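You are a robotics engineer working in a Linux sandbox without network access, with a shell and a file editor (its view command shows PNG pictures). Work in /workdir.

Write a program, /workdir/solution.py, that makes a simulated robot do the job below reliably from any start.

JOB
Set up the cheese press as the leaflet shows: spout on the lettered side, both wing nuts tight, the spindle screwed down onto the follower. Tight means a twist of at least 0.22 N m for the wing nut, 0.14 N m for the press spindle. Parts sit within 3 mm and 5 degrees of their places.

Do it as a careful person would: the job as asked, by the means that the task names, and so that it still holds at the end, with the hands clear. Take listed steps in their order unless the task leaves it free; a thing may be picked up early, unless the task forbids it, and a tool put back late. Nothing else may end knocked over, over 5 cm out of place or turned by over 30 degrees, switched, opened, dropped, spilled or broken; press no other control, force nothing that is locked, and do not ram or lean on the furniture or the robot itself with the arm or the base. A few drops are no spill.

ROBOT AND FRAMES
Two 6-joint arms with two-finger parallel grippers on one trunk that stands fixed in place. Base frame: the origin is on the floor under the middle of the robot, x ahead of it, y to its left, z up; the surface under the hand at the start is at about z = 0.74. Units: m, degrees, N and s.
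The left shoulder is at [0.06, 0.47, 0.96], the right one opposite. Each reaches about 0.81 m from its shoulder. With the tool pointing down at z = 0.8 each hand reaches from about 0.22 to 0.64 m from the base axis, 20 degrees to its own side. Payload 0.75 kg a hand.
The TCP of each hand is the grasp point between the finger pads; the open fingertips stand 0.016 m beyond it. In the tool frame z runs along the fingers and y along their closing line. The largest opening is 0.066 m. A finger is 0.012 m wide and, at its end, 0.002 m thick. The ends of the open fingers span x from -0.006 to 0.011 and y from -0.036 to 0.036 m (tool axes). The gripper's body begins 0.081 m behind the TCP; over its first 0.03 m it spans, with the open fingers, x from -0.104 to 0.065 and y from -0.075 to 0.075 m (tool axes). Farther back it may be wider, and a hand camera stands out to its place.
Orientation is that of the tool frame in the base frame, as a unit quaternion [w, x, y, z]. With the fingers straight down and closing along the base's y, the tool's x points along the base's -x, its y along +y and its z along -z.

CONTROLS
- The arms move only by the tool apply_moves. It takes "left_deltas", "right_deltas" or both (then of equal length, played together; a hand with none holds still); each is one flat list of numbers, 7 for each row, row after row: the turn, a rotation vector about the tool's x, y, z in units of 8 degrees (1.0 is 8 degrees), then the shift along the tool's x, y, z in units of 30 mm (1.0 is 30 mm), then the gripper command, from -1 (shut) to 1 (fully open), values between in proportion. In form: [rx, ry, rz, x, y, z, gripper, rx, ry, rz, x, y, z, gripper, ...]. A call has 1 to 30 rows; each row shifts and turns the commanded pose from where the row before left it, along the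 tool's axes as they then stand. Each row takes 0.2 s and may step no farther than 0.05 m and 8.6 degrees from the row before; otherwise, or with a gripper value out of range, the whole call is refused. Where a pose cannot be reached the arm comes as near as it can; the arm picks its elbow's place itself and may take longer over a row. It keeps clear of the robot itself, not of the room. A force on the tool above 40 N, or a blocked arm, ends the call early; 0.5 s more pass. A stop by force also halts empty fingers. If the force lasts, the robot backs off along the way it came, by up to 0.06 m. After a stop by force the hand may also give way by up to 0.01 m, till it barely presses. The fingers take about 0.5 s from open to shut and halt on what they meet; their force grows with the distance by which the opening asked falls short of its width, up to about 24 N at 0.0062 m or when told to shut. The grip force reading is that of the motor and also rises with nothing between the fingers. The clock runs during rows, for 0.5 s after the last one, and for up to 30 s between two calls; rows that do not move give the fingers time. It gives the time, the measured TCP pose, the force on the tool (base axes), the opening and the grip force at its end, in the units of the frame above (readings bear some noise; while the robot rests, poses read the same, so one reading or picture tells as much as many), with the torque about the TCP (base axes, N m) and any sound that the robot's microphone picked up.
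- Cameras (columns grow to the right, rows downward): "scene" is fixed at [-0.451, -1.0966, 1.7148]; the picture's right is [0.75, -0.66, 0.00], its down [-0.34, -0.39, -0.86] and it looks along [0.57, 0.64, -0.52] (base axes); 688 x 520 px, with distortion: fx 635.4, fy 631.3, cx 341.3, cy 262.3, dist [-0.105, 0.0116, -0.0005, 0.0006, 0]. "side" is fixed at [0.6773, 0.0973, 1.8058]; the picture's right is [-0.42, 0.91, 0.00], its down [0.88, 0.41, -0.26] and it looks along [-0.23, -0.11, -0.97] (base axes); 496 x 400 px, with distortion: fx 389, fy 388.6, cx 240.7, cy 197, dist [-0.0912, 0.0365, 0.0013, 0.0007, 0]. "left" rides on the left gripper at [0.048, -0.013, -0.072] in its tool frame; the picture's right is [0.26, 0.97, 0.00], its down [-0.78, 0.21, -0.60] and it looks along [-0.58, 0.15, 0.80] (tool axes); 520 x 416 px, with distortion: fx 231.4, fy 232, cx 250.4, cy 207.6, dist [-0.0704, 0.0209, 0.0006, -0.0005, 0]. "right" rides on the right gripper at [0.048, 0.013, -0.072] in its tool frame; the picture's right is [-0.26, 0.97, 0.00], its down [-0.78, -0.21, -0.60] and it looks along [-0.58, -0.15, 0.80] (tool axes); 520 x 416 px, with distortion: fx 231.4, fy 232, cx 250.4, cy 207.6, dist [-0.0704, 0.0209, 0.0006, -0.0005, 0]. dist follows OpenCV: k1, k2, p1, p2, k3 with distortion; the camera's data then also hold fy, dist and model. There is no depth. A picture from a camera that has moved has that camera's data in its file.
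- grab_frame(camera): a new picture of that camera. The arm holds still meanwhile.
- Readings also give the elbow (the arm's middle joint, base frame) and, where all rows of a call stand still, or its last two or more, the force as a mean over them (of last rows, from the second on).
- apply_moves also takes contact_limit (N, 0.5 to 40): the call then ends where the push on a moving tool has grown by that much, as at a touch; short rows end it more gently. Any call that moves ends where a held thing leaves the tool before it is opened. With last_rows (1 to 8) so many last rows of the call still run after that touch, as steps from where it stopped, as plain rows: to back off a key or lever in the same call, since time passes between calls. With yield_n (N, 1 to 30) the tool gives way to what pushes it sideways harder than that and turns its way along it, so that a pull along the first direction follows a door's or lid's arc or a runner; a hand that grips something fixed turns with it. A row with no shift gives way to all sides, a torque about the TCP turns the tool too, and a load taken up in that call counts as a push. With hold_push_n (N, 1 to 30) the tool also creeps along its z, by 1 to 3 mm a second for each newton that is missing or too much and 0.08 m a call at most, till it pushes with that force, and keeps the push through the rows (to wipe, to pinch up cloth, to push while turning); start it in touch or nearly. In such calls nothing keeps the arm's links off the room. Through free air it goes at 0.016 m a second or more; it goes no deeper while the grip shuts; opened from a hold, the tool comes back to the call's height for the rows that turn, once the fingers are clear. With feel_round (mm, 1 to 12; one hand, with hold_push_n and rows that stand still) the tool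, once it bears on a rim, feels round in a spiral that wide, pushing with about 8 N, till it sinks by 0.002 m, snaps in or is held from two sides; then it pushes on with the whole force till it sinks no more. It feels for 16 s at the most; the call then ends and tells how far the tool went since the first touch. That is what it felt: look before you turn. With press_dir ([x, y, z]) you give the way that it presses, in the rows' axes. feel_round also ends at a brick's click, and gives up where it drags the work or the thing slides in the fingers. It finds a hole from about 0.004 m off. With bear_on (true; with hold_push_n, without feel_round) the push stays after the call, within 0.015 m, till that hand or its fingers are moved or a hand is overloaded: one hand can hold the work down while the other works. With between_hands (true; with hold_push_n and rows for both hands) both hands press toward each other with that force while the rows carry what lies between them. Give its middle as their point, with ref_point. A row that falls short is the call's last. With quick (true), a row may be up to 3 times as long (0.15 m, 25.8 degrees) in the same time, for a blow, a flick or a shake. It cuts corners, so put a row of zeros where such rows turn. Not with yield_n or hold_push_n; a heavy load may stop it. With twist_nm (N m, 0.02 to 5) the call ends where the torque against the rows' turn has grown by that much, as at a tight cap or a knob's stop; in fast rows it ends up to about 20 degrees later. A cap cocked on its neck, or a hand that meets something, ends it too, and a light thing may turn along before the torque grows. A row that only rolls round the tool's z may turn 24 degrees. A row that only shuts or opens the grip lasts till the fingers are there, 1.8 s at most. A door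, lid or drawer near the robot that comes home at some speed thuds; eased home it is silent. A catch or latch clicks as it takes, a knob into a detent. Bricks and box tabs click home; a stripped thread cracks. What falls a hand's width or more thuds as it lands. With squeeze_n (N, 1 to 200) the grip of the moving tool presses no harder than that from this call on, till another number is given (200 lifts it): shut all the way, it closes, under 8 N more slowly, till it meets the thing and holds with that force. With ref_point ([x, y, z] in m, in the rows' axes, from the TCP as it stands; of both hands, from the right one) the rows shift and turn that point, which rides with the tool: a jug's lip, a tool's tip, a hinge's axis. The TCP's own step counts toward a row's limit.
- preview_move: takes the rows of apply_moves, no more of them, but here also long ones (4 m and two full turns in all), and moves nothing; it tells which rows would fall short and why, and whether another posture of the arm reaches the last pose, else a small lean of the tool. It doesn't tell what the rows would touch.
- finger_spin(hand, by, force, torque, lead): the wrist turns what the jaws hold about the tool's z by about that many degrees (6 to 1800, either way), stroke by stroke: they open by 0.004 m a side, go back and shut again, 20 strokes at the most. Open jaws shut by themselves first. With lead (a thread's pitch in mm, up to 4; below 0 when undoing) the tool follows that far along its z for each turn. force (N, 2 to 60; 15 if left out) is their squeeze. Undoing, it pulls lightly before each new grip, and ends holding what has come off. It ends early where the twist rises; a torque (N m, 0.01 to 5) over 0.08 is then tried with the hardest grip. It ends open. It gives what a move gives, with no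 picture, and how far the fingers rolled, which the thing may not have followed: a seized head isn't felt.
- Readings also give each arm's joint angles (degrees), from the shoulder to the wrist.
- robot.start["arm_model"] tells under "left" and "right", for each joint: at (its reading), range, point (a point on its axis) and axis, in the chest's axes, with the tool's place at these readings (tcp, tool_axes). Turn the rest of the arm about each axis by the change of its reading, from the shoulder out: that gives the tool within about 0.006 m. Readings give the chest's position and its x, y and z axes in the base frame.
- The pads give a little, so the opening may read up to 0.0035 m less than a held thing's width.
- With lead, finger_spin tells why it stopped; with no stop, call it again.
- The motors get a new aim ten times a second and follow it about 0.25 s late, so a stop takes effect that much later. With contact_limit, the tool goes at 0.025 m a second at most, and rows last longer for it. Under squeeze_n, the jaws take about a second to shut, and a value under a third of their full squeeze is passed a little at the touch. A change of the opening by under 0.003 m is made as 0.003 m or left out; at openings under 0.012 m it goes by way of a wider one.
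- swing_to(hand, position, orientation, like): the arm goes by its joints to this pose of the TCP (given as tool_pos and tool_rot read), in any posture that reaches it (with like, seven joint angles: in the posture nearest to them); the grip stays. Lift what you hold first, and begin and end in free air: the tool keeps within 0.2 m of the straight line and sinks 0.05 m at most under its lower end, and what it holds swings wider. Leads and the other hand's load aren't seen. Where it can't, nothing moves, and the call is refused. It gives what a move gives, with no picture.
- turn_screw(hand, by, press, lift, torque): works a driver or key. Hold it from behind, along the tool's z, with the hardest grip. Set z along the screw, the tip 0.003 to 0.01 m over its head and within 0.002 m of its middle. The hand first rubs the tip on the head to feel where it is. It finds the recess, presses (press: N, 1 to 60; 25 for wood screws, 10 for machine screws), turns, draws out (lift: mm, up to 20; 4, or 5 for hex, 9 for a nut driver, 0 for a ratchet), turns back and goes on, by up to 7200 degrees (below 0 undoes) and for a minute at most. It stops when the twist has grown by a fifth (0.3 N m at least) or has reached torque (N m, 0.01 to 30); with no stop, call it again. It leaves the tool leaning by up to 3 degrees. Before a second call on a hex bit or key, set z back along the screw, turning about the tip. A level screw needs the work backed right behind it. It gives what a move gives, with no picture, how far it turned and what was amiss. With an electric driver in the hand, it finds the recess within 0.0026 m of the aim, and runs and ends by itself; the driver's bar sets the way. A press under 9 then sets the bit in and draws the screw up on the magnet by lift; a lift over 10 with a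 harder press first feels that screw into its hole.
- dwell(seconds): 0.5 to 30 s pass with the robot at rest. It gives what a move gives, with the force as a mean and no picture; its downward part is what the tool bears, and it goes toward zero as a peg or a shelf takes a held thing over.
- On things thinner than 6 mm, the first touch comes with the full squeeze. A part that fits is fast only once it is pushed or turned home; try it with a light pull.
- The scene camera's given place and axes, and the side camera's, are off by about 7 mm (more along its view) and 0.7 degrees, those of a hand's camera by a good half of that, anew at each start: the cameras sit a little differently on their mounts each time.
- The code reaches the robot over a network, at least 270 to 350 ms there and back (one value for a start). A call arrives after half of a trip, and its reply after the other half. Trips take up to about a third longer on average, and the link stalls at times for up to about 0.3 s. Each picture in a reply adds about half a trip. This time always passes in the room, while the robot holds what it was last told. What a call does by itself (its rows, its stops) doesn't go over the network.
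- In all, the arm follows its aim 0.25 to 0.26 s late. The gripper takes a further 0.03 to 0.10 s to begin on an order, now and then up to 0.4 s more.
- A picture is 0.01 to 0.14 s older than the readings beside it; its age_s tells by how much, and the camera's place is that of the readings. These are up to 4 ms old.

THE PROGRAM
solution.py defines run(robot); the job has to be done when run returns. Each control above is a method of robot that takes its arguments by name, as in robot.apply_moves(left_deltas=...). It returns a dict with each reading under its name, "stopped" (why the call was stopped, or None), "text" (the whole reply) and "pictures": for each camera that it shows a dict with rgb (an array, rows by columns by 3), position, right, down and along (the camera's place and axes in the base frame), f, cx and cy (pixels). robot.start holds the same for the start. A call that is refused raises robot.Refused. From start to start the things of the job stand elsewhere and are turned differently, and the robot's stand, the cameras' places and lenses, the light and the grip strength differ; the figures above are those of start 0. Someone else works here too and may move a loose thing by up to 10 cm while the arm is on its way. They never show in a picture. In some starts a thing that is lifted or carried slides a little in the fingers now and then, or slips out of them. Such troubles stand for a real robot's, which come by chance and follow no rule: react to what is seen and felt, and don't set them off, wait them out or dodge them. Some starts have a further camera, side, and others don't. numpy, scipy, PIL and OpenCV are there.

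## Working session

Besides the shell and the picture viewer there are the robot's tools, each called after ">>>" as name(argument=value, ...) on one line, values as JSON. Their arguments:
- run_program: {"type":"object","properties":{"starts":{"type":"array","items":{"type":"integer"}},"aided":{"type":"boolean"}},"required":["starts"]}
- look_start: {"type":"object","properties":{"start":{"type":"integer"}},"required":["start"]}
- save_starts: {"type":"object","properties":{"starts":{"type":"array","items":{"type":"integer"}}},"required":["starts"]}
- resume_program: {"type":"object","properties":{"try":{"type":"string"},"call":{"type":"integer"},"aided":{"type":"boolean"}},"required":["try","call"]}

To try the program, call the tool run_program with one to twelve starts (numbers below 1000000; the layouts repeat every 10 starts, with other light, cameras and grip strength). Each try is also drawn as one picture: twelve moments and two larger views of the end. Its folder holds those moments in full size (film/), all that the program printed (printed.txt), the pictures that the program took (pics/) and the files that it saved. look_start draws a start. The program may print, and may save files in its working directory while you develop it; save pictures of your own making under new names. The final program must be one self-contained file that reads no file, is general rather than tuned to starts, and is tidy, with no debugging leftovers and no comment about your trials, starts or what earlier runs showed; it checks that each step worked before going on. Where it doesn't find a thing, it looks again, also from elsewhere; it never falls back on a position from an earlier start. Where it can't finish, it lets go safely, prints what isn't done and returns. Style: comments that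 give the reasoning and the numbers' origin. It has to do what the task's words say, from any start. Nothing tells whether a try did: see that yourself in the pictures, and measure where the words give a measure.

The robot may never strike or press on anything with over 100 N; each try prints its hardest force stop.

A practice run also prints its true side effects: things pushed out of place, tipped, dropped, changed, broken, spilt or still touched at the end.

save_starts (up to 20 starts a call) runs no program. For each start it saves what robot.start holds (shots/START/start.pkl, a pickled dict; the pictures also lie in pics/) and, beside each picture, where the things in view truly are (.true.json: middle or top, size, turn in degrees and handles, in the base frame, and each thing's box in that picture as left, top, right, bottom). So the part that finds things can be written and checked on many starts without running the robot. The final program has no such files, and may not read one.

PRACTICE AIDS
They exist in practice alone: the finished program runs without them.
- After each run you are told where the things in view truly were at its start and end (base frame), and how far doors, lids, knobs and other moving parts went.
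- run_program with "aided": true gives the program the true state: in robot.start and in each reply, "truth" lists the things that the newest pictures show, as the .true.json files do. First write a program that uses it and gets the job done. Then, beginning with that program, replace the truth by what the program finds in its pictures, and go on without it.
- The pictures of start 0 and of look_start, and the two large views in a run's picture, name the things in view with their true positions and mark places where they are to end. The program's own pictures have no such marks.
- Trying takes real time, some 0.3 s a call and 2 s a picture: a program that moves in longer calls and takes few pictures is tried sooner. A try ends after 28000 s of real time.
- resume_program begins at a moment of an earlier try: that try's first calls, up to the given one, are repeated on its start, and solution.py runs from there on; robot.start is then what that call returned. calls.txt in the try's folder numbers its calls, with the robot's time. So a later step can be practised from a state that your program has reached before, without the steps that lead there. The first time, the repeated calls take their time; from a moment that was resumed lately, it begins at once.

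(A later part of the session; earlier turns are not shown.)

```bash
cd /workdir; cat src/c_view.py src/d_hand.py
```

```text
# ---------------------------------------------------------------- pictures

Fit = namedtuple('Fit', 'twist information points quality')
EDGE_WAYS = 8
BORDER = 64


class View:
    """One picture of a hand camera. Its pose is kept up to date by the filter."""

    def __init__(self, picture, camera):
        self.camera = camera
        self.image = cv2.GaussianBlur(picture['rgb'].astype(np.float32), (0, 0), 0.6)
        self.size = np.array(self.image.shape[1::-1])
        self.focal = np.array([picture['f'], picture.get('fy', picture['f'])])
        self.centre = np.array([picture['cx'], picture['cy']])
        self.distortion = np.array(picture.get('dist', np.zeros(5)), float)
        self.covered = np.zeros(self.image.shape[:2], bool)
        self.maps = {}

    @property
    def eye(self):
        return self.camera.pose[:3, 3]

    def project(self, points):
        """Pixels of the points; those behind or far beside the camera come out beside the picture."""
        local = place(inv(self.camera.pose), points)
        x, y = np.moveaxis(np.clip(local[..., :2] / np.maximum(local[..., 2:], 1e-6), -2, 2), -1, 0)
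        k1, k2, p1, p2, k3 = self.distortion
        r2 = x * x + y * y
        radial = 1 + r2 * (k1 + r2 * (k2 + r2 * k3))
        return self.centre + self.focal * np.stack([x * radial + 2 * p1 * x * y + p2 * (r2 + 2 * x * x),
                                                    y * radial + 2 * p2 * x * y + p1 * (r2 + 2 * y * y)], -1)

    def rays(self, pixels):
        plane = cv2.undistortPoints(((pixels - self.centre) / self.focal).reshape(-1, 1, 2), np.eye(3), self.distortion)
        return np.c_[plane[:, 0], np.ones(len(plane))] @ self.camera.pose[:3, :3].T

    def at_height(self, pixels, z):
        rays = self.rays(np.asarray(pixels, float))
        return self.eye + rays * (z - self.eye[2]) / np.minimum(rays[:, 2:], -1e-3)

    def cover(self, shape, pose):
        """Marks the pixels that show this shape (the fingers), so that its edges are not taken for a part's."""
        columns, rows = (np.arange(2, n, 4.0) for n in self.size)
        far = self.eye + self.rays(np.stack(np.meshgrid(columns, rows), -1))
        hidden = shape.hides(place(inv(pose), far), place(inv(pose), self.eye), 0.0005)
        self.covered = cv2.resize(hidden.reshape(len(rows), -1).astype(np.float32), self.size) > 0.2

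    def free(self, pixels):
        index = np.clip(pixels.round().astype(int), 0, self.size - 1)
        return ((pixels > 3) & (pixels < self.size - 4)).all(-1) & ~self.covered[index[..., 1], index[..., 0]]

    def sample(self, pixels, layer=None):
        flat = pixels.reshape(len(pixels), -1, 2).astype(np.float32)
        values = cv2.remap(self.image if layer is None else layer, flat, None, cv2.INTER_LINEAR,
                           borderMode=cv2.BORDER_REPLICATE)
        return values.reshape(pixels.shape[:-1] + values.shape[2:])

    def outline(self, shape, pose, blockers=()):
        """The shape's visible edge points in the room, their pixels and the edges' normals in the picture."""
        eye = place(inv(pose), self.eye)
        local, ways = shape.outline(eye)
        points = place(pose, shape.rounded(local, ways, eye))
        pixels = self.project(points)
        seen = np.flatnonzero(self.free(pixels))
        seen = seen[~shape.hides(local[seen], eye)]
        for other, other_pose in blockers:
            seen = seen[~other.hides(place(inv(other_pose), points[seen]), place(inv(other_pose), self.eye), 0.0005)]
        along = self.project(points[seen] + 1e-4 * ways[seen] @ pose[:3, :3].T) - pixels[seen]
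        along /= norm(along, axis=1, keepdims=True) + 1e-12
        return points[seen], pixels[seen], along[:, ::-1] * [1, -1]

    def flow(self, points, about):
        """How the points' pixels move with a twist about that point: (points, 2, 6)."""
        steps = np.stack([self.project(points + 1e-6 * axis) - self.project(points) for axis in (X, Y, Z)], -1) * 1e6
        return np.concatenate([steps, np.cross((points - about)[:, None], steps)], -1)

    def nearest_edges(self, pixels, normals, reach):
        """For each pixel the offset along its normal to the most likely edge, and that edge's contrast."""
        offsets = np.arange(-reach - 1, reach + 1.01, 0.5)
        track = pixels[:, None] + normals[:, None] * offsets[:, None]
        colours = sum(self.sample(track + k * normals[:, None, ::-1] * [1, -1]) for k in (-1, 0, 1)) / 3
        slope = norm(colours[:, 2:] - colours[:, :-2], axis=2)
        before, here, after = slope[:, :-2], slope[:, 1:-1], slope[:, 2:]
        found = offsets[2:-2] + np.clip(0.25 * (before - after) / np.minimum(before - 2 * here + after, -1e-6), -1, 1)
        # Contrast counts against the brightness; the 25 keeps the grain of dark places from passing as edges.
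        contrast = (here >= before) * (here > after) * here / (colours[:, 2:-2].mean(2) + 25)
        best = np.arange(len(pixels)), (np.minimum(contrast, 0.25) * np.exp(-(found / reach) ** 2)).argmax(1)
        return found[best], contrast[best]

    def edge_maps(self, level=0):
        """For each of some directions, how near every pixel is to such an edge (0 to 255), with a border.

        With each level the edges are spread twice as wide."""
        if level not in self.maps:
            if level:
                size = 2 ** level + 1
                maps = [cv2.blur(cv2.dilate(edge, np.ones((size - 2, size - 2))), (size, size)) for edge in self.edge_maps(level - 1)]
            else:
                gx, gy = (cv2.Sobel(self.image, -1, *order) / 8 for order in ((1, 0), (0, 1)))
                slopes = [norm(gx * float(np.cos(a)) + gy * float(np.sin(a)), axis=2) for a in np.arange(EDGE_WAYS) * np.pi / EDGE_WAYS]
                edges = [10 * (slopes[k] - slopes[k - EDGE_WAYS // 2]) / (self.image.mean(2) + 25) for k in range(EDGE_WAYS)]
                maps = [self.bordered(cv2.GaussianBlur(np.clip(edge, 0, 1), (0, 0), 1.0), 0.15) for edge in edges]
            self.maps[level] = np.array(maps)
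        return self.maps[level]

    def bordered(self, layer, unknown):
        return (255 * np.pad(np.where(self.covered, unknown, layer), BORDER, constant_values=unknown)).astype(np.uint8)

    def edge_scores(self, pixels, normals, level=0):
        index = np.clip(pixels.round().astype(int) + BORDER, 0, self.size + 2 * BORDER - 1)
        way = np.round(np.arctan2(normals[:, 1], normals[:, 0]) / np.pi * EDGE_WAYS).astype(int) % EDGE_WAYS
        return self.edge_maps(level)[way, index[..., 1], index[..., 0]].mean(-1) / 255

    def fit(self, shape, pose, covariance, blockers=()):
        """The twist of the shape that lays its edges on the picture's, given how uncertain the pose is."""
        root = np.linalg.cholesky(covariance + 1e-12 * np.eye(6))
        points, pixels, normals = self.outline(shape, pose, blockers)
        if len(points) < 12:
            return Fit(np.zeros(6), np.zeros((6, 6)), len(points), 0)
        some = slice(0, None, len(points) // 150 + 1)
        pixels, normals, flow = pixels[some], normals[some], self.flow(points[some], pose[:3, 3]) @ root
        doubt = np.percentile(norm(np.einsum('ni,nij->nj', normals, flow), axis=1), 70)
        fits, draw = [], np.random.default_rng(0)
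        while len(fits) < (4 if doubt > 1 else 1) and all(fit.quality < 0.9 for _, fit in fits):
            # Where the edges may be pixels away, draw likely twists and home in on those that score best.
            best, width = np.zeros((1, 6)), 1.3 * (doubt > 1)
            while width * doubt > 0.4:
                tries = np.vstack([best, best[draw.integers(len(best), size=900)] + width * draw.normal(size=(900, 6))])
                level = int(np.clip(np.log2(width * doubt) - len(fits) % 2 - 0.5, 0, 3))
                scores = self.edge_scores(pixels + np.moveaxis(flow @ tries.T, -1, 0), normals, level)
                best, width = tries[np.argsort(0.004 * (tries ** 2).sum(1) - scores)[:12]], 0.6 * width
            units, fit = self.refine(shape, pose, root, best[0], blockers)
            fits.append((fit.quality - 0.004 * units @ units, fit))
        return max(fits, key=lambda scored: scored[0])[1]

    def refine(self, shape, pose, root, units, blockers):
        """Gauss-Newton with ever shorter searches, in units of the prior's spread.

        Neighbouring points share their errors, so all together count as no more than 20 measurements of 0.5 px."""
        for reach in (4, 3, 3, 2, 2):
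            points, pixels, normals = self.outline(shape, nudged(pose, root @ units), blockers)
            if len(points) < 12:
                return units, Fit(np.zeros(6), np.zeros((6, 6)), len(points), 0)
            rows = np.einsum('ni,nij->nj', normals, self.flow(points, pose[:3, 3] + (root @ units)[:3]))
            offsets, contrast = self.nearest_edges(pixels, normals, reach)
            weights = np.clip(contrast / 0.1, 0, 1) * (contrast > 0.03) / (1 + (offsets / (0.3 * reach)) ** 2) ** 2
            weights *= min(1, 20 / (weights.sum() + 1e-9)) / 0.5 ** 2
            information = rows.T @ (rows * weights[:, None])
            units = units + np.linalg.solve(np.eye(6) + root.T @ information @ root,
                                            root.T @ rows.T @ (weights * offsets) - units)
        return units, Fit(root @ units, information, len(points), np.mean((abs(offsets) < 1) & (contrast > 0.03)))


# ------------------------------------------------------------------ filter

class Thing:
    """Something with a pose in its parent's frame. Its errors are a twist in the parent's axes."""
    unknowns, fitted = 6, True

    def __init__(self, name, shape=None, parent=None, local=np.eye(4)):
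        self.name, self.shape, self.parent, self.local = name, shape, parent, local

    @property
    def pose(self):
        return self.parent.pose @ self.local if self.parent else self.local

    def effect(self, about):
        """The twist about that point of the room which each of the unknowns causes."""
        axes = self.parent.pose[:3, :3] if self.parent else np.eye(3)
        return np.block([[axes, cross_matrix(self.pose[:3, 3] - about) @ axes], [np.zeros((3, 3)), axes]])

    def correct(self, step):
        self.local = nudged(self.local, step)


class Linkage(Thing):
    """An arm's true tool pose. Each joint is off its reading by an offset, a sag and a play that gravity takes up."""
    unknowns = 18
    # In degrees, and degrees for each N m: the sizes that the robot's description and calibration pictures give.
    SPREAD = np.array([1, 1, 1, 2.5, 2.5, 2.5, 0, 0.06, 0.1, 0.6, 0.6, 0.6, 0, 0, 0, 0.12, 0.12, 0.12])

    def __init__(self, side):
        super().__init__(side + ' arm')
        self.side, self.errors = side, np.zeros(18)

    def basis(self, angles):
        torques = gravity_torques(self.side, angles)
        return np.hstack([np.eye(6), np.diag(torques), np.diag(np.tanh(torques / 0.05))])

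    def set(self, angles):
        self.angles, self.terms = angles, self.basis(angles)
        self.correct(0)

    def effect(self, about):
        return np.radians(np.hstack([np.cross(self.axes, about - self.pivots), self.axes]).T) @ self.terms

    def correct(self, step):
        self.errors = self.errors + step
        self.axes, self.pivots, self.local = chain(self.side, self.angles + self.terms @ self.errors)


class Filter:
    """One Kalman filter for both arms' errors, the cameras' mounts and all parts' poses."""

    def __init__(self):
        self.slots, self.covariance = {}, np.zeros((0, 0))

    def put(self, thing, deviations):
        """Takes the thing in, or forgets how it was measured; it is now known this well."""
        if thing not in self.slots:
            self.slots[thing] = slice(len(self.covariance), len(self.covariance) + thing.unknowns)
            self.covariance = np.pad(self.covariance, (0, thing.unknowns))
        self.fade(thing, 0, deviations)
        return thing

    def fade(self, thing, keep, deviations):
        slot = self.slots[thing]
        self.covariance[slot] *= keep
        self.covariance[:, slot] *= keep
        self.covariance[slot, slot] += np.diag(np.square(deviations))

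    def effect(self, thing, about):
        matrix = np.zeros((6, len(self.covariance)))
        while thing:
            matrix[:, self.slots[thing]] = thing.effect(about)
            thing = thing.parent
        return matrix

    def relative(self, thing, other):
        """How the unknowns move the thing against the other, and the covariance of that twist."""
        about = thing.pose[:3, 3]
        matrix = self.effect(thing, about) - self.effect(other, about)
        return matrix, matrix @ self.covariance @ matrix.T

    def learn(self, thing, other, twist, information):
        """Takes in a fit of the thing against the other: its twist is the posterior, given this filter's prior."""
        matrix, covariance = self.relative(thing, other)
        shared = self.covariance @ matrix.T
        step = shared @ np.linalg.solve(covariance + 1e-12 * np.eye(6), twist)
        self.covariance -= shared @ np.linalg.solve(np.eye(6) + information @ covariance, information) @ shared.T
        self.covariance = (self.covariance + self.covariance.T) / 2
        for each, slot in self.slots.items():
            each.correct(step[slot])


# ------------------------------------------------------------------- hands

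# What the joint errors do not explain: it changes over about 25 degrees of joint travel.
HAND_SLACK = spread([0.7, 0.7, 0.9], [0.25, 0.25, 0.15])
MOUNT_SLACK = spread(3, 0.4)
FULL_GAP = 0.066
# A command never runs farther ahead of a joint than this (degrees); the motors are at their limit by then.
MOST_TRAIL = 2.5


def camera_pose(picture):
    pose = shift(picture['position'])
    pose[:3, :3] = Rotation.from_matrix(np.array([picture[axis] for axis in ('right', 'down', 'along')]).T).as_matrix()
    return pose


class Hand(Thing):
    """One arm with its gripper and camera. Poses are true ones; angles are as the motors read them."""

    def __init__(self, robot, belief, side):
        super().__init__(side, GRIPPER, belief.put(Linkage(side), Linkage.SPREAD))
        self.robot, self.belief, self.side = robot, belief, side
        belief.put(self, HAND_SLACK)
        self.parent.set(self.read_angles(robot.start))
        self.take(robot.start)
        self.mount = inv(self.read_pose(robot.start)) @ camera_pose(robot.start['pictures'][side])
        self.camera = belief.put(Thing(side + ' camera', None, self, self.mount), MOUNT_SLACK)
        self.command, self.opening, self.held = self.angles - self.friction(self.angles)[0], self.gap, None

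    @property
    def angles(self):
        return self.parent.angles

    def read_pose(self, reply):
        pose = shift(reply[self.side + '_tool_pos'])
        pose[:3, :3] = Rotation.from_quat(np.roll(reply[self.side + '_tool_rot'], -1)).as_matrix()
        return pose

    def read_angles(self, reply):
        """From the tool's pose, which is read more finely than the joints are."""
        coarse = np.delete(reply[self.side + '_joint angles'], 2) * JOINT_SIGN[self.side]
        fine = joint_angles(self.side, self.read_pose(reply))
        return fine if fine is not None and abs(fine - coarse).max() < 3 else coarse

    def take(self, reply):
        self.moved_to(self.read_angles(reply))
        self.gap = reply[self.side + '_finger_gap']
        self.force, self.torque = (np.array(reply[self.side + key]) for key in ('_wrist_force', '_ft_torque'))

    def moved_to(self, angles):
        travel = abs(angles - self.angles).max()
        keep = np.exp(-travel / 25 - 0.04 * min(travel, 1))
        self.local = nudged(np.eye(4), keep * twist_between(np.eye(4), self.local))
        self.belief.fade(self, keep, np.sqrt(1 - keep ** 2) * HAND_SLACK)
        self.parent.set(angles)

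    def picture(self, picture=None):
        """A new view. The joints creep, so the arm's pose is taken from the picture's own data."""
        picture = picture or self.robot.grab_frame(camera=self.side)['pictures'][self.side]
        angles = joint_angles(self.side, camera_pose(picture) @ inv(self.mount))
        if angles is not None and abs(angles - self.angles).max() < 5:
            self.moved_to(angles)
        view = View(picture, self.camera)
        view.hand, view.angles = self, self.angles
        if self.gap > 0.055 and not self.held:
            self.sight_fingers(view)
        view.cover(fingers_shape(round(self.gap, 3)), self.pose)
        return view

    def sight_fingers(self, view):
        """The open fingers tell where on the gripper the camera sits."""
        covariance = self.belief.relative(self, self.camera)[1]
        if covariance[:3, :3].trace() > 0.0005 ** 2:
            fit = view.fit(finger_edges(self.gap), self.pose, covariance)
            if fit.quality > 0.6:
                self.belief.learn(self, self.camera, fit.twist, fit.information)

    def aim(self, pose):
        """The motor angles that bring the tool truly to the pose, or None."""
        angles = joint_angles(self.side, pose @ inv(self.local))
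        if angles is None or (angles < JOINT_LOW).any() or (angles > JOINT_HIGH).any():
            return None
        return angles - self.parent.basis(angles) @ self.parent.errors

    def friction(self, angles):
        """A joint rests within a band round its command: the band's middle and half width, in degrees."""
        torques = gravity_torques(self.side, angles)
        return (np.array([0, 0.45, 0.45, 0, 0, 0]) + np.array([0, 0.07, 0, 2, 0.5, 0]) * torques,
                np.array([0.12, 0.35, 0.42, 0.27, 0.27, 0.22]) + np.array([0, 0.055, 0, 0, 0, 0]) * abs(torques))

    def send(self, commands, **options):
        """Commands these motor angles one after the other. Returns why the robot stopped early, or None."""
        rows, last = [], chain(self.side, self.command)[2]
        for command in commands:
            pose = chain(self.side, command)[2]
            step = twist_between(np.eye(4), inv(last) @ pose)
            rows.append([*np.degrees(step[3:]) / 8, *step[:3] / 0.03, 2 * self.opening / FULL_GAP - 1])
            last = pose
        for first in range(0, len(rows), 30):
            deltas = np.clip(rows[first:first + 30], -9, [9] * 6 + [1]).ravel().tolist()
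            self.reply = self.robot.apply_moves(**{self.side + '_deltas': deltas}, **options)
            self.take(self.reply)
            if self.reply['stopped']:
                self.command = self.angles - self.friction(self.angles)[0]
                return self.reply['stopped']
        self.command = commands[-1]
        return None

    def follow(self, path, touching=False, **options):
        """Moves through these motor angles, leading each joint by the friction that it has to overcome.

        In free air the command ends in the middle of the friction band, where the joints do not creep."""
        middle, half = self.friction(self.angles)
        start = last = self.angles
        trail, commands = np.clip(start - self.command - middle, -MOST_TRAIL, MOST_TRAIL), []
        for angles in path:
            middle, half = self.friction(angles)
            way = np.sign(angles - last)
            due = np.clip(abs(angles - last) / 0.06 - 0.3, 0, 1) * (-way * trail < half)
            trail = trail + due * (-way * half - trail)
            commands.append(angles - middle - trail)
            last = angles
        commands += [commands[-1]] * 2 + [last - middle] * (not touching)
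        stopped = self.send(subdivided([self.command] + commands, self.side), **options)
        if not stopped and not touching:
            # Only changes of the command matter, so loads and model errors are dropped from the reckoning here.
            trail = np.where(abs(self.angles - start) > 2, 0, self.angles - self.command - middle)
            self.command = self.angles - middle - np.clip(trail, -half, half)
        return stopped

    def line(self, goal, step=0.012):
        """Motor angles along the straight way to the pose."""
        start = self.pose
        twist = twist_between(start, goal)
        count = int(max(norm(twist[:3]) / step, np.degrees(norm(twist[3:])) / 4)) + 1
        path = [self.aim(nudged(start, twist * k / count)) for k in range(1, count + 1)]
        if path[-1] is None:
            raise Trouble(f'the {self.side} hand does not reach {goal[:3, 3].round(3)}')
        return [angles for angles in path if angles is not None]

    def move(self, goal, step=0.012, **options):
        return self.follow(self.line(goal, step), **options)

    def settle(self, goal, within=0.001, point=np.zeros(3), tries=6):
        """Corrects until that point of the tool is so near its goal; the joints stick and slip by about 1 mm."""
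        for _ in range(tries):
            error = twist_between(self.pose @ shift(point), goal @ shift(point))
            if norm(error[:3]) < within and np.degrees(norm(error[3:])) < max(0.8, 500 * within):
                return True
            if self.move(goal):
                break
        return False

    def relax(self):
        """Takes back what the command has run ahead of the arm while it touched something."""
        self.send(subdivided([self.command, self.angles - self.friction(self.angles)[0]], self.side))

    def grip(self, opening, squeeze=200):
        self.opening = min(opening, FULL_GAP)
        return self.send([self.command], squeeze_n=squeeze)


def subdivided(path, side):
    """The path after its first point, with points put in so that no row exceeds 35 mm or 7.5 degrees."""
    result = []
    for start, end in zip(path, path[1:]):
        twist = twist_between(chain(side, start)[2], chain(side, end)[2])
        count = int(max(norm(twist[:3]) / 0.035, np.degrees(norm(twist[3:])) / 7.5, abs(end - start).max() / 12)) + 1
        result += list(np.linspace(start, end, count + 1)[1:])
    return result
```

```bash
cd /workdir; cat src/f_scene.py src/g_skills.py src/h_drag.py
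```

```text
# ---------------------------------------------------------------- planning

def rest_angles(side):
    """Drawn in and high, beside the work."""
    return joint_angles(side, shift(SHOULDER[side] + [0.24, 0, 0.1]) @ pointing(0, 0))


class Planner:
    """Knows what stands where, and finds free poses and ways for the hands."""

    def __init__(self, robot):
        self.robot, self.belief, self.things = robot, Filter(), []
        self.hands = self.left, self.right = [Hand(robot, self.belief, side) for side in ('left', 'right')]
        self.chance = np.random.default_rng(0)

    def obstacles(self, hand, ignore=()):
        other = self.right if hand is self.left else self.left
        return ([(thing.shape, thing.pose) for thing in self.things if thing is not hand.held and thing not in ignore]
                + [(ROOM, np.eye(4)), (GRIPPER, other.pose), (fingers_shape(round(other.gap, 3)), other.pose)])

    def room_at(self, hand, angles, obstacles, gap=None, load=None, table=True):
        """The least clearance of gripper, forearm, fingers and load (a shape and its pose in the tool frame).

        The gripper's size is known less well than the fingers' is, so 8 mm are taken off its clearance."""
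        _, pivots, tool = chain(hand.side, angles + hand.parent.terms @ hand.parent.errors)
        parts = [(GRIPPER, tool, 0.008), (fingers_shape(round(hand.gap if gap is None else gap, 3)), tool, 0)]
        if load:
            parts.append((load[0], tool @ load[1], 0))
        forearm = np.linspace(pivots[2], pivots[3], 12)
        least = min(place(pose, shape.skin)[:, 2].min() - TABLE for shape, pose, _ in parts[:3 if table else 1])
        for other, other_pose in obstacles:
            least = min(least, other.distance(place(inv(other_pose), forearm)) - 0.045,
                        *[clearance(shape, pose, other, other_pose) - doubt for shape, pose, doubt in parts])
        return least

    def way_to(self, hand, goal):
        """A free way in joint space: straight if it can be, else by one or two points that lie higher."""
        obstacles, start = self.obstacles(hand), hand.angles
        load = hand.held and (hand.held.shape, hand.held.local)
        room = functools.partial(self.room_at, hand, obstacles=obstacles, load=load)
        ends = [(chain(hand.side, angles)[2][:3, 3], room(angles)) for angles in (start, goal)]

        def free(angles):
            # 2 cm cover what the arm cuts off its corners; near the ends there is only what the ends have.
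            here = chain(hand.side, angles)[2][:3, 3]
            return room(angles) > min(0.02, *[0.7 * least - 0.002 + 0.1 * norm(here - point) for point, least in ends])

        def higher(angles, height):
            tool = shift(0, 0, height) @ chain(hand.side, angles)[2]
            for inwards in np.arange(0, 0.3, 0.02):
                result = hand.aim(shift(inwards * (SHOULDER[hand.side] - tool[:3, 3]) * [1, 1, 0]) @ tool)
                if result is not None:
                    return result
            return angles

        plain = [[], *[[higher((start + goal) / 2, h)] for h in (0.05, 0.12)],
                 *[[higher(start, a), higher(goal, b)] for a, b in itertools.product((0.04, 0.1, 0.2), repeat=2)]]
        chancy = ([np.clip(higher(end, self.chance.uniform(0, 0.25)) + self.chance.normal(0, [12, 10, 12, 10, 10, 20]),
                           JOINT_LOW, JOINT_HIGH) for end in (start, goal)] for _ in range(150))
        for stops in itertools.chain(plain, chancy):
            path = subdivided([start, *stops, goal], hand.side)
            if all(map(free, stops + path[2::3] + path[1::3] + path[::3])):
                return path
        return None

    def travel(self, hand, goal):
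        """Goes to a pose, or to motor angles, round whatever stands between."""
        angles = hand.aim(goal) if goal.ndim == 2 else goal
        path = None if angles is None else self.way_to(hand, angles)
        if path is None:
            raise Trouble(f'no free way for the {hand.side} hand')
        # Shorter first and last steps, so that neither the arm nor its load is jerked.
        path = [(2 * hand.angles + path[0]) / 3, *path[:-1], (2 * path[-1] + [hand.angles, *path][-2]) / 3, path[-1]]
        stopped = hand.follow(path)
        if stopped:
            raise Trouble(f'the {hand.side} hand was stopped on its way: {stopped}')


# ------------------------------------------------------------------ skills

# A tool pose in the thing's frame, the gap that holding it reads as, the gap to come and go with, and a price.
Grasp = namedtuple('Grasp', 'local width opening price')
HOVER = 0.04


def strain(side, tool):
    """Near 0 for a pose that the arm takes with ease, 1 at a joint's limit, infinite beyond."""
    angles = joint_angles(side, tool)
    margins = -1 if angles is None else np.minimum(angles - JOINT_LOW, JOINT_HIGH - angles)
    return np.exp(-margins / 15).sum() if np.min(margins) > 3 else np.inf


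def cheapest(options):
    """Of (rough cost, function for the rest of the cost, result), the result that costs least, or None."""
    least, best = np.inf, None
    for rough, rest, result in sorted(options, key=lambda option: option[0]):
        if rough >= least:
            break
        cost = rough + rest()
        if cost < least:
            least, best = cost, result
    return best


def raised(pose, height):
    return shift(0, 0, height) @ pose


def by_pose(function):
    """Remembers the results for poses, which come up many times where a thing is round."""
    results = {}

    def remembered(pose, *rest):
        key = (pose.round(4) + 0.0).tobytes(), *rest
        if key not in results:
            results[key] = function(pose, *rest)
        return results[key]
    return remembered


class Worker(Planner):
    """Looks, takes hold of things and sets them down."""

    def look(self, hand, view=None):
        """Takes a picture and measures all known things in it. The view tells how well each of them fitted."""
        view = view or hand.picture()
        view.fits = {}
        for thing in sorted(self.things, key=lambda thing: -thing.shape.radius):
            if thing.fitted:
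                blockers = [(other.shape, other.pose) for other in self.things if other is not thing]
                fit = view.fit(thing.shape, thing.pose, self.belief.relative(thing, view.camera)[1], blockers)
                if fit.points > 20:
                    view.fits[thing] = fit.quality
                    if fit.quality > 0.55:
                        self.belief.learn(thing, view.camera, fit.twist, fit.information)
        return view

    def attach(self, thing, parent, deviations, pose=None):
        """From now on the thing moves with the parent (None: it stands in the room)."""
        pose = thing.pose if pose is None else pose
        thing.parent, thing.local = parent, inv(parent.pose) @ pose if parent else pose
        self.belief.put(thing, deviations)

    def choose(self, hand, thing, grasps, targets, rise=HOVER):
        """The grasp and the target pose with which arm and fingers have most room at both ends, or None."""
        others = self.obstacles(hand, ignore=[thing])

        @by_pose
        def effort(tool, height):
            return (strain(hand.side, tool) + strain(hand.side, raised(tool, height))) / 2

        @by_pose
        def crowding(tool, gap, height):
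            room = min(self.room_at(hand, hand.aim(raised(tool, h)), others, gap) + 0.05 * h
                       for h in (0, height / 2, height) if hand.aim(raised(tool, h)) is not None)
            return 2 * np.exp(-room / 0.004) if room > 0.0005 else np.inf

        options = []
        for grasp in grasps:
            start = thing.pose @ grasp.local
            if effort(start, HOVER) < np.inf:
                for target in targets:
                    end = target @ grasp.local
                    options.append((grasp.price + effort(start, HOVER) + effort(end, rise),
                                    lambda start=start, end=end, gap=grasp.opening:
                                    crowding(start, gap, HOVER) + crowding(end, gap, rise), (grasp, target)))
        return cheapest(options)

    def reach(self, hand, thing, grasp):
        """Brings the open fingers round the thing, measuring it on the way."""
        self.travel(hand, raised(thing.pose @ grasp.local, HOVER))
        hand.grip(grasp.opening)
        self.look(hand)
        hand.settle(raised(thing.pose @ grasp.local, HOVER / 2), 0.002)
        self.look(hand)
        hand.settle(thing.pose @ grasp.local, 0.0015, tries=3)

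    def take(self, hand, thing, grasp):
        self.reach(hand, thing, grasp)
        hand.grip(0)
        if abs(hand.gap - grasp.width) > 0.003:
            raise Trouble(f'the fingers closed to {hand.gap * 1000:.1f} mm on the {thing.name}')
        # The pads centre the thing and square it up; only along their faces may it lie off.
        local = inv(grasp.local)
        local[[0, 2], 3] = (inv(hand.pose) @ thing.pose)[[0, 2], 3]
        self.attach(thing, hand, spread([1.5, 0.5, 1.5], [1.5, 3, 2]), hand.pose @ local)
        hand.held = thing

    def release(self, hand, opening, parent=None, rise=HOVER):
        thing, hand.held = hand.held, None
        self.attach(thing, parent, spread(2, [1, 1, 3]))
        hand.grip(opening)
        hand.move(raised(hand.pose, rise))


# ------------------------------------------------------- bringing the base near

# Pulled by one rod, the base trails like a cart whose axle lies this far behind that rod (measured).
TRAIL = 0.209
# How far from its shoulder an upright tool gets with ease at the height of the nuts. The filled mold is the
# heaviest part; much beyond the second distance the shoulder cannot lift it.
UPRIGHT_REACH, LADEN_REACH = 0.51, 0.55


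def ground_points(things):
    """The things' outlines on the table, on a 1.5 cm grid."""
    return np.unique((np.vstack([place(t.pose, t.shape.skin)[:, :2] for t in things]) / 0.015).round(), axis=0) * 0.015


def base_room(rods, points, platform=True):
    """For pairs of rod places (n, 2, 2), the base's distance from the points and the robot's platform."""
    middle, along = rods.mean(1), (rods[:, 1] - rods[:, 0]) / (2 * ROD_X)
    across = along[:, ::-1] * [-1, 1]
    out = [np.maximum(abs(way @ points.T - (way * middle).sum(1)[:, None]) - half, 0)
           for way, half in zip((along, across), BASE_HALF)]
    rear = middle[:, 0] - BASE_HALF[0] * abs(along[:, 0]) - BASE_HALF[1] * abs(across[:, 0])
    return np.minimum(np.hypot(*out).min(1), rear - PLATFORM_EDGE if platform else np.inf)


def too_far_from_right(rods):
    """The right hand works on both rods."""
    return np.maximum(norm(rods - SHOULDER['right'][:2], axis=2).max(1) - UPRIGHT_REACH, 0)


def too_far_from_left(rods):
    """The left hand works on the base's middle."""
    return np.maximum(norm(rods.mean(1) - SHOULDER['left'][:2], axis=1) - LADEN_REACH, 0)


def dragged(rods, pulled, steps):
    """The rods' places after each of the steps (n, 2), by which the rod with that index (n) is pulled."""
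    every = np.arange(len(rods))
    hitch = rods[every, pulled]
    axle = hitch + (rods[every, 1 - pulled] - hitch) * TRAIL / (2 * ROD_X)
    for step in steps:
        hitch = hitch + step
        back = (axle - hitch) / norm(axle - hitch, axis=1, keepdims=True)
        axle, rods = hitch + TRAIL * back, rods.copy()
        rods[every, pulled], rods[every, 1 - pulled] = hitch, hitch + 2 * ROD_X * back
        yield rods


def plan_drags(start, points, too_far):
    """A beam search for a few straight pulls: a list of (rod index, the places that both rods pass)."""
    def misfit(rods):
        return too_far(rods) + 0.5 * np.maximum(0.03 - base_room(rods, points), 0) + (base_room(rods, points) < 0.008)

    moves = np.array([(k, length * np.cos(a), length * np.sin(a)) for k in (0, 1)
                      for a in np.arange(24) * np.pi / 12 for length in (0.02, 0.04, 0.07, 0.1, 0.14, 0.19, 0.25)])
    grid = np.mgrid[0.27:0.52:0.012, -0.22:0.15:0.02, 0:2 * np.pi:np.pi / 12].reshape(3, -1).T
    goals = grid[:, None, :2] + np.c_[np.cos(grid[:, 2]), np.sin(grid[:, 2])][:, None] * [[-ROD_X], [ROD_X]]
    misfits = misfit(goals)
    goals = cKDTree(goals[misfits < misfits.min() + 0.004].reshape(-1, 4))
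    beam, plans, best = start[None], [[]], (misfit(start[None])[0], [])
    for count in range(1, 7):
        # Each further pull has to gain 6 mm.
        if best[0] < misfits.min() + 0.006 * count:
            break
        parent, move = np.repeat(np.arange(len(beam)), len(moves)), np.tile(moves, (len(beam), 1))
        pulled = move[:, 0].astype(int)
        ahead = beam[parent, pulled] - beam[parent, 1 - pulled]
        # Pushing would jack-knife, and a rod has to be within a leaning tool's reach of one shoulder.
        reach = np.min([norm(beam[parent, pulled] - shoulder[:2], axis=1) for shoulder in SHOULDER.values()], 0)
        keep = ((ahead * move[:, 1:]).sum(1) > -0.35 * 2 * ROD_X * norm(move[:, 1:], axis=1)) & (reach < 0.7)
        parent, move, pulled = parent[keep], move[keep], pulled[keep]
        ways = np.array(list(dragged(beam[parent], pulled, [move[:, 1:] / 10] * 10)))
        needed = np.minimum(0.016, base_room(beam, points)[parent] - 0.002)
        free = np.flatnonzero(np.all([base_room(rods, points) > needed for rods in ways[1::2]], 0))
        if not len(free):
            break
        order = free[np.argsort(goals.query(ways[-1, free].reshape(-1, 4))[0])]
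        order = order[np.sort(np.unique((ways[-1, order] / 0.025).round(), axis=0, return_index=True)[1])][:120]
        beam, plans = ways[-1, order], [plans[parent[k]] + [(pulled[k], ways[:, k])] for k in order]
        best = min(best, *zip(misfit(beam) + 0.006 * count, plans), key=lambda found: found[0])
    return best[1]
```

```bash
cd /workdir; cat src/i_parts.py src/j_job.py dev/tail.py dev/e4.py dev/build.sh
```

```text
# ------------------------------------------------------------ grasps of the parts

AZIMUTHS = range(0, 360, 15)
YAWS = [turn(Z, azimuth) for azimuth in AZIMUTHS]


def wall_grasps(radius, rim, depth, bearings, opening):
    """Pinches of a round wall. The tool leans along the wall, so that both pads lie flat on it."""
    return [Grasp(turn(Z, bearing) @ shift(radius, 0, rim - depth) @ pointing(side, lean, roll) @ shift(-PAD_X, 0, 0),
                  0.002, opening, (lean / 45) ** 2 + roll / 600)
            for bearing in bearings for side in (-90, 90) for lean in range(0, 50, 8) for roll in (0, 180)]


def round_grasps(heights, leans, width, opening):
    return [Grasp(shift(0, 0, height) @ pointing(azimuth, lean, roll) @ shift(-PAD_X, 0, 0), width, opening,
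                  (lean / 90) ** 2 + roll / 600)
            for height in heights for azimuth in AZIMUTHS for lean in leans for roll in (0, 180)]


# The tray's spout leaves it at a bearing of -90 degrees.
TRAY_GRASPS = wall_grasps(0.0604, 0.0198, -0.001, range(-60, 241, 15), 0.02)
MOLD_GRASPS = wall_grasps(0.0464, 0.085, 0.004, AZIMUTHS, 0.02)
FOLLOWER_GRASPS = round_grasps([0.036], range(0, 64, 8), 0.035, 0.052)
TUBE_GRASPS = round_grasps([0.06], range(24, 70, 8), 0.019, 0.04)
CROSSBAR_GRASPS = [Grasp(shift(0, 0, 0.02) @ pointing(azimuth, lean) @ shift(-PAD_X, 0, 0), 0.033, 0.052, (lean / 40) ** 2)
                   for azimuth in (0, 180) for lean in range(-24, 25, 8)]


# --------------------------------------------------------------------- the job

class Job(Worker):
    def named(self, name):
        return [thing for thing in self.things if thing.name == name]

    @property
    def base(self):
        return self.named('base')[0]

    def fetch(self, hand, thing, grasps, seats, rise=HOVER):
        """Picks the thing up so that it can be put at one of the seats on the base; returns grasp and seat."""
        choice = self.choose(hand, thing, grasps, [self.base.pose @ seat for seat in seats], rise)
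        if choice is None:
            raise Trouble(f'no grasp for the {thing.name}')
        seat = inv(self.base.pose) @ choice[1]
        self.take(hand, thing, choice[0])
        hand.move(raised(hand.pose, HOVER))
        self.look(hand)
        return choice[0], seat

    def lower(self, hand, goal, height, floor, step=0.006):
        """Brings the held thing down in stages till it is at the floor or rests on something; returns its height.

        The arm gives about 1 mm for 0.4 N, so a stage that is not followed presses with no more than 3 N."""
        stalls = 0
        while stalls < 2 and height > floor:
            hand.move(goal(height - step), 0.003, touching=True)
            before, height = height, hand.held.pose[2, 3] - (goal(0) @ hand.held.local)[2, 3]
            stalls = stalls + 1 if before - height < step / 3 else 0
            say('  down', err(goal(0) @ hand.held.local, hand.held.pose), hand.force)
        return height

    def set_in(self, hand, thing, grasps, seats, entry):
        """Lowers a part with a loose fit into its seat, whose mouth is so high."""
        grasp, seat = self.fetch(hand, thing, grasps, seats, entry + 0.025)

        def goal(height):
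            return raised(self.base.pose @ seat, height) @ inv(thing.local)

        self.travel(hand, goal(entry + 0.025))
        self.look(hand)
        for _ in range(4):
            hand.settle(goal(entry + 0.01), 0.003)
            self.look(hand)
            hand.settle(goal(entry + 0.005), 0.0012, thing.local[:3, 3], 4)
            say('above', err(self.base.pose @ seat, thing.pose))
            height = self.lower(hand, goal, entry + 0.005, -0.002)
            hand.relax()
            if height < 0.003:
                break
        self.release(hand, grasp.opening, self.base)
        hand.grip(FULL_GAP)
        self.look(hand)
        say('seated', thing.name, err(seat, thing.local))

    def free_spots(self, hand, poses, points, ignore):
        """Of these poses (heights and turns), shifted over the table near the hand, those with most room."""
        near = cKDTree(np.vstack([points, ground_points([t for t in self.things if t is not ignore])]))
        spots = []
        for pose, x, y in itertools.product(poses, np.arange(0.26, 0.55, 0.03), np.arange(-0.62, 0.63, 0.03)):
            if 0.28 < norm([x, y] - SHOULDER[hand.side][:2]) < 0.48:
                outline = place(pose, ignore.shape.skin[::8])[:, :2] + [x, y]
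                room = min(near.query(outline)[0].min(), outline[:, 0].min() - PLATFORM_EDGE, 0.68 - abs(outline[:, 1]).max())
                spots.append((min(room, 0.09) - 0.03 * norm([x, y] - ignore.pose[:2, 3]), shift(x, y, 0) @ pose))
        return [pose for _, pose in sorted(spots, key=lambda spot: -spot[0])[:12]]

    def put_aside(self, hand, thing, grasps, points):
        spots = self.free_spots(hand, [shift(0, 0, TABLE) @ yaw for yaw in YAWS[::2]], points, thing)
        grasp, spot = self.choose(hand, thing, grasps, spots)
        self.take(hand, thing, grasp)
        hand.move(raised(hand.pose, HOVER))
        self.travel(hand, raised(spot, HOVER) @ inv(thing.local))
        self.look(hand)
        hand.move(raised(spot, -0.003) @ inv(thing.local), 0.005, touching=True)
        hand.relax()
        self.release(hand, grasp.opening)
        self.look(hand)

    def rods(self):
        return place(self.base.pose, np.outer(SIGNS, ROD_X * X))[:, :2]

    def drag(self, index, way):
        """Pulls the base by one rod, which is free to turn between the pads."""
        base, start = self.base, self.base.local
        poses = [start] + [shift(*rods.mean(0), start[2, 3]) @ turn(Z, heading(rods[1] - rods[0])) for rods in way]
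        hitch = np.array([SIGNS[index] * ROD_X, 0, 0.095])

        def crowding(hand, tools):
            room = []
            for k in (0, 5, 10):
                base.local, angles = poses[k], hand.aim(tools[k])
                room.append(0 if angles is None else self.room_at(hand, angles, self.obstacles(hand), 0.05))
            base.local = start
            return 2 * np.exp(-min(room) / 0.01) if min(room) > 0.003 else np.inf

        options = []
        for hand, azimuth, lean, swing in itertools.product(self.hands, AZIMUTHS, (35, 45, 55), (-60, -30, 0, 30, 60)):
            tools = [shift(place(pose, hitch)) @ pointing(azimuth + swing * k / 10, lean) for k, pose in enumerate(poses)]
            if max(strain(hand.side, tool) for tool in tools[::10]) < np.inf:
                options.append((max(strain(hand.side, tool) for tool in tools) + abs(swing) / 300,
                                functools.partial(crowding, hand, tools), (hand, tools)))
        hand, tools = cheapest(options)
        self.withdraw(self.left if hand is self.right else self.right)
        self.reach(hand, base, Grasp(inv(start) @ tools[0], 0.007, 0.05, 0))
        hand.grip(0, 12)
        stride = int(np.clip(0.035 / norm(twist_between(*tools[:2])[:3]), 1, 5))
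        for tool in tools[stride:-1:stride] + tools[-1:] * 2:
            hand.move(tool, touching=True)
            say('drag', err(tool, hand.pose))
        self.attach(base, None, spread([7, 7, 1], [0.2, 0.2, 4]),
                    shift((hand.pose[:3, 3] - tools[-1][:3, 3]) * [1, 1, 0]) @ poses[-1])
        hand.relax()
        hand.grip(FULL_GAP)
        guess = base.pose
        self.look(hand)
        hand.move(raised(hand.pose, HOVER) @ shift(0, 0, -0.03))
        self.look(hand)
        say('dragged', err(guess, base.pose))

    def withdraw(self, hand):
        if abs(hand.angles - rest_angles(hand.side)).max() > 5:
            self.travel(hand, rest_angles(hand.side))

    def bring_near(self, too_far):
        crossbar = self.named('crossbar')[0]
        for _ in range(8):
            plan = plan_drags(self.rods(), ground_points([t for t in self.things if not t.parent and t not in (self.base, crossbar)]), too_far)
            say('plan', [(k, way[-1].mean(0).round(3)) for k, way in plan])
            if not plan:
                return
            swept = np.vstack([way for _, way in plan])
            if base_room(swept, ground_points([crossbar]), False).min() < 0.02:
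                self.withdraw(self.left)
                self.put_aside(self.right, crossbar, CROSSBAR_GRASPS, np.mgrid[0.2:0.5:0.02, -0.35:0.3:0.02].reshape(2, -1).T)
            self.drag(*plan[0])



# ===== dev hooks =====
import pickle,time,traceback,os,base64,zlib
np.set_printoptions(precision=4, suppress=True, linewidth=200)
LOG=[];TXT=open('dev.txt','w');T0=time.time()
def say(*a):
    print(f'[{len(LOG)}]',*a,file=TXT,flush=True)
class Logged:
    def __init__(s,robot): s.r=robot; s.start=robot.start; s.Refused=robot.Refused; s.truth={}; s.t=0
    def __getattr__(s,name):
        f=getattr(s.r,name)
        def call(**k):
            r=f(**k); LOG.append((name,k,{a:b for a,b in r.items() if a!='pictures'})); s.t=r.get('t',s.t); s.last=r
            if r.get('stopped'): say('STOPPED',name,r['stopped'])
            return r
        return call
def dev_end():
    pickle.dump(LOG,open('log.pkl','wb'));pickle.dump(SNAPS,open('snaps.pkl','wb')); say('end',round(time.time()-T0),'s real', round(time.process_time()),'cpu')
import io
def save_state(job,name):
    ids={id(v):('shape',k) for k,v in SHAPES.items()};ids[id(GRIPPER)]=('g','GRIPPER')
    class Pk(pickle.Pickler):
        def persistent_id(s,o):
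            if o is job.robot: return ('robot',0)
            if isinstance(o,type) and globals().get(o.__name__) is o: return ('g',o.__name__)
            if isinstance(o,View): return ('none',0)
            return ids.get(id(o))
    with open(name+'.state','wb') as f: Pk(f).dump(job)
    say('CHECKPOINT',name,'call',len(LOG))
def load_state(robot,path):
    class Un(pickle.Unpickler):
        def persistent_load(s,p): return robot if p[0]=='robot' else SHAPES[p[1]] if p[0]=='shape' else None if p[0]=='none' else globals()[p[1]]
    return Un(open(path,'rb')).load()
NPIC=[0];SNAPS=[]
def snap(job,view): return dict(call=len(LOG),side=view.hand.side,camera=view.camera.pose.copy(),hand=view.hand.pose.copy(),gap=view.hand.gap,angles=view.angles.copy(),things=[(t.name,t.pose.copy(),t.parent and t.parent.name) for t in job.things],fits={job.things.index(t):q for t,q in getattr(view,'fits',{}).items() if t in job.things})
def shot(job,view,tag=''):
    NPIC[0]+=1;im=overlay(view,[(t.shape,t.pose) for t in job.things]);os.makedirs('o',exist_ok=True)
    cv2.putText(im,f'{NPIC[0]} c{len(LOG)} {view.hand.side} {tag}',(4,20),0,.7,(0,255,255),2);cv2.imwrite(f'o/{NPIC[0]:03d}.jpg',im)
    SNAPS.append(snap(job,view))
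    say('look',NPIC[0],view.hand.side,tag,{t.name:round(float(q),2) for t,q in getattr(view,'fits',{}).items()})
def err(a,b):
    t=twist_between(a,b);return f'{(t[:3]*1000).round(1)} {np.degrees(t[3:]).round(1)}'
def seed(job,kinds):
    for t in job.robot.start['truth'] if not LOG else LOG[-1][2].get('truth') or []:
        k=KIND[t['name']];M=truth_pose(t)
        if k in kinds and not any(o.shape is SHAPES[k] and norm(o.pose[:2,3]-M[:2,3])<.03 for o in job.things):
            th=job.belief.put(Thing(k,SHAPES[k],None,M),spread([1,1,.3],[.1,.1,.7]));job.things.append(th)
            if k in('nut','spindle'): th.fitted=False;th.shape=SHAPES[k]
SURVEY=[(.27,.36,1.04,0,0,0),(.28,.1,1.04,0,0,0),(.43,.06,1.04,-20,15,20),(.46,.3,1.02,0,10,0),(.55,.48,1.0,-80,20,0),(.64,.3,1.02,-20,20,50),(.38,.42,1.0,-60,25,0)]
class Dev(Job):
    def look(s,hand,view=None):
        v=Job.look(s,hand,view);shot(s,v);return v
    def take(s,hand,thing,grasp):
        say('TAKE',thing.name,hand.side,'lean',round(angle_between((thing.pose@grasp.local)[:3,2],-Z)),hand.aim(thing.pose@grasp.local))
        Job.take(s,hand,thing,grasp);say('took',hand.gap,err(inv(grasp.local),thing.local))
def dev_survey(J):
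    seed(J,SHAPES)
    for hand in J.hands: hand.follow(subdivided([hand.angles,rest_angles(hand.side)],hand.side))
    for hand,s in((J.right,-1),(J.left,1)):
        for x,y,z,az,lean,roll in SURVEY[1:4]:
            J.travel(hand,shift(x,s*y,z)@pointing(s*az,lean,s*roll));J.look(hand);seed(J,SHAPES)
        if hand is J.right: J.withdraw(hand)
def run(robot):
    robot=Logged(robot);J=Dev(robot)
    try:
        dev_survey(J);N={t.name:t for t in J.things}
        J.set_in(J.left,N['tray'],TRAY_GRASPS,[shift(0,0,BASE_TOP)],.01)
        J.set_in(J.left,N['mold'],MOLD_GRASPS,[shift(0,0,.032)@y for y in YAWS],.018)
        J.set_in(J.left,N['follower'],FOLLOWER_GRASPS,[shift(0,0,.09)@y for y in YAWS],.027)
        save_state(J,'filled')
        J.bring_near()
        save_state(J,'near')
    except Exception: say(traceback.format_exc())
    dev_end()
#!/bin/sh
# usage: build.sh [experiment file]  -> dev solution.py
cd /workdir; cat src/*.py dev/draw.py dev/tail.py "$@" > solution.py; python3 -m py_compile solution.py
```

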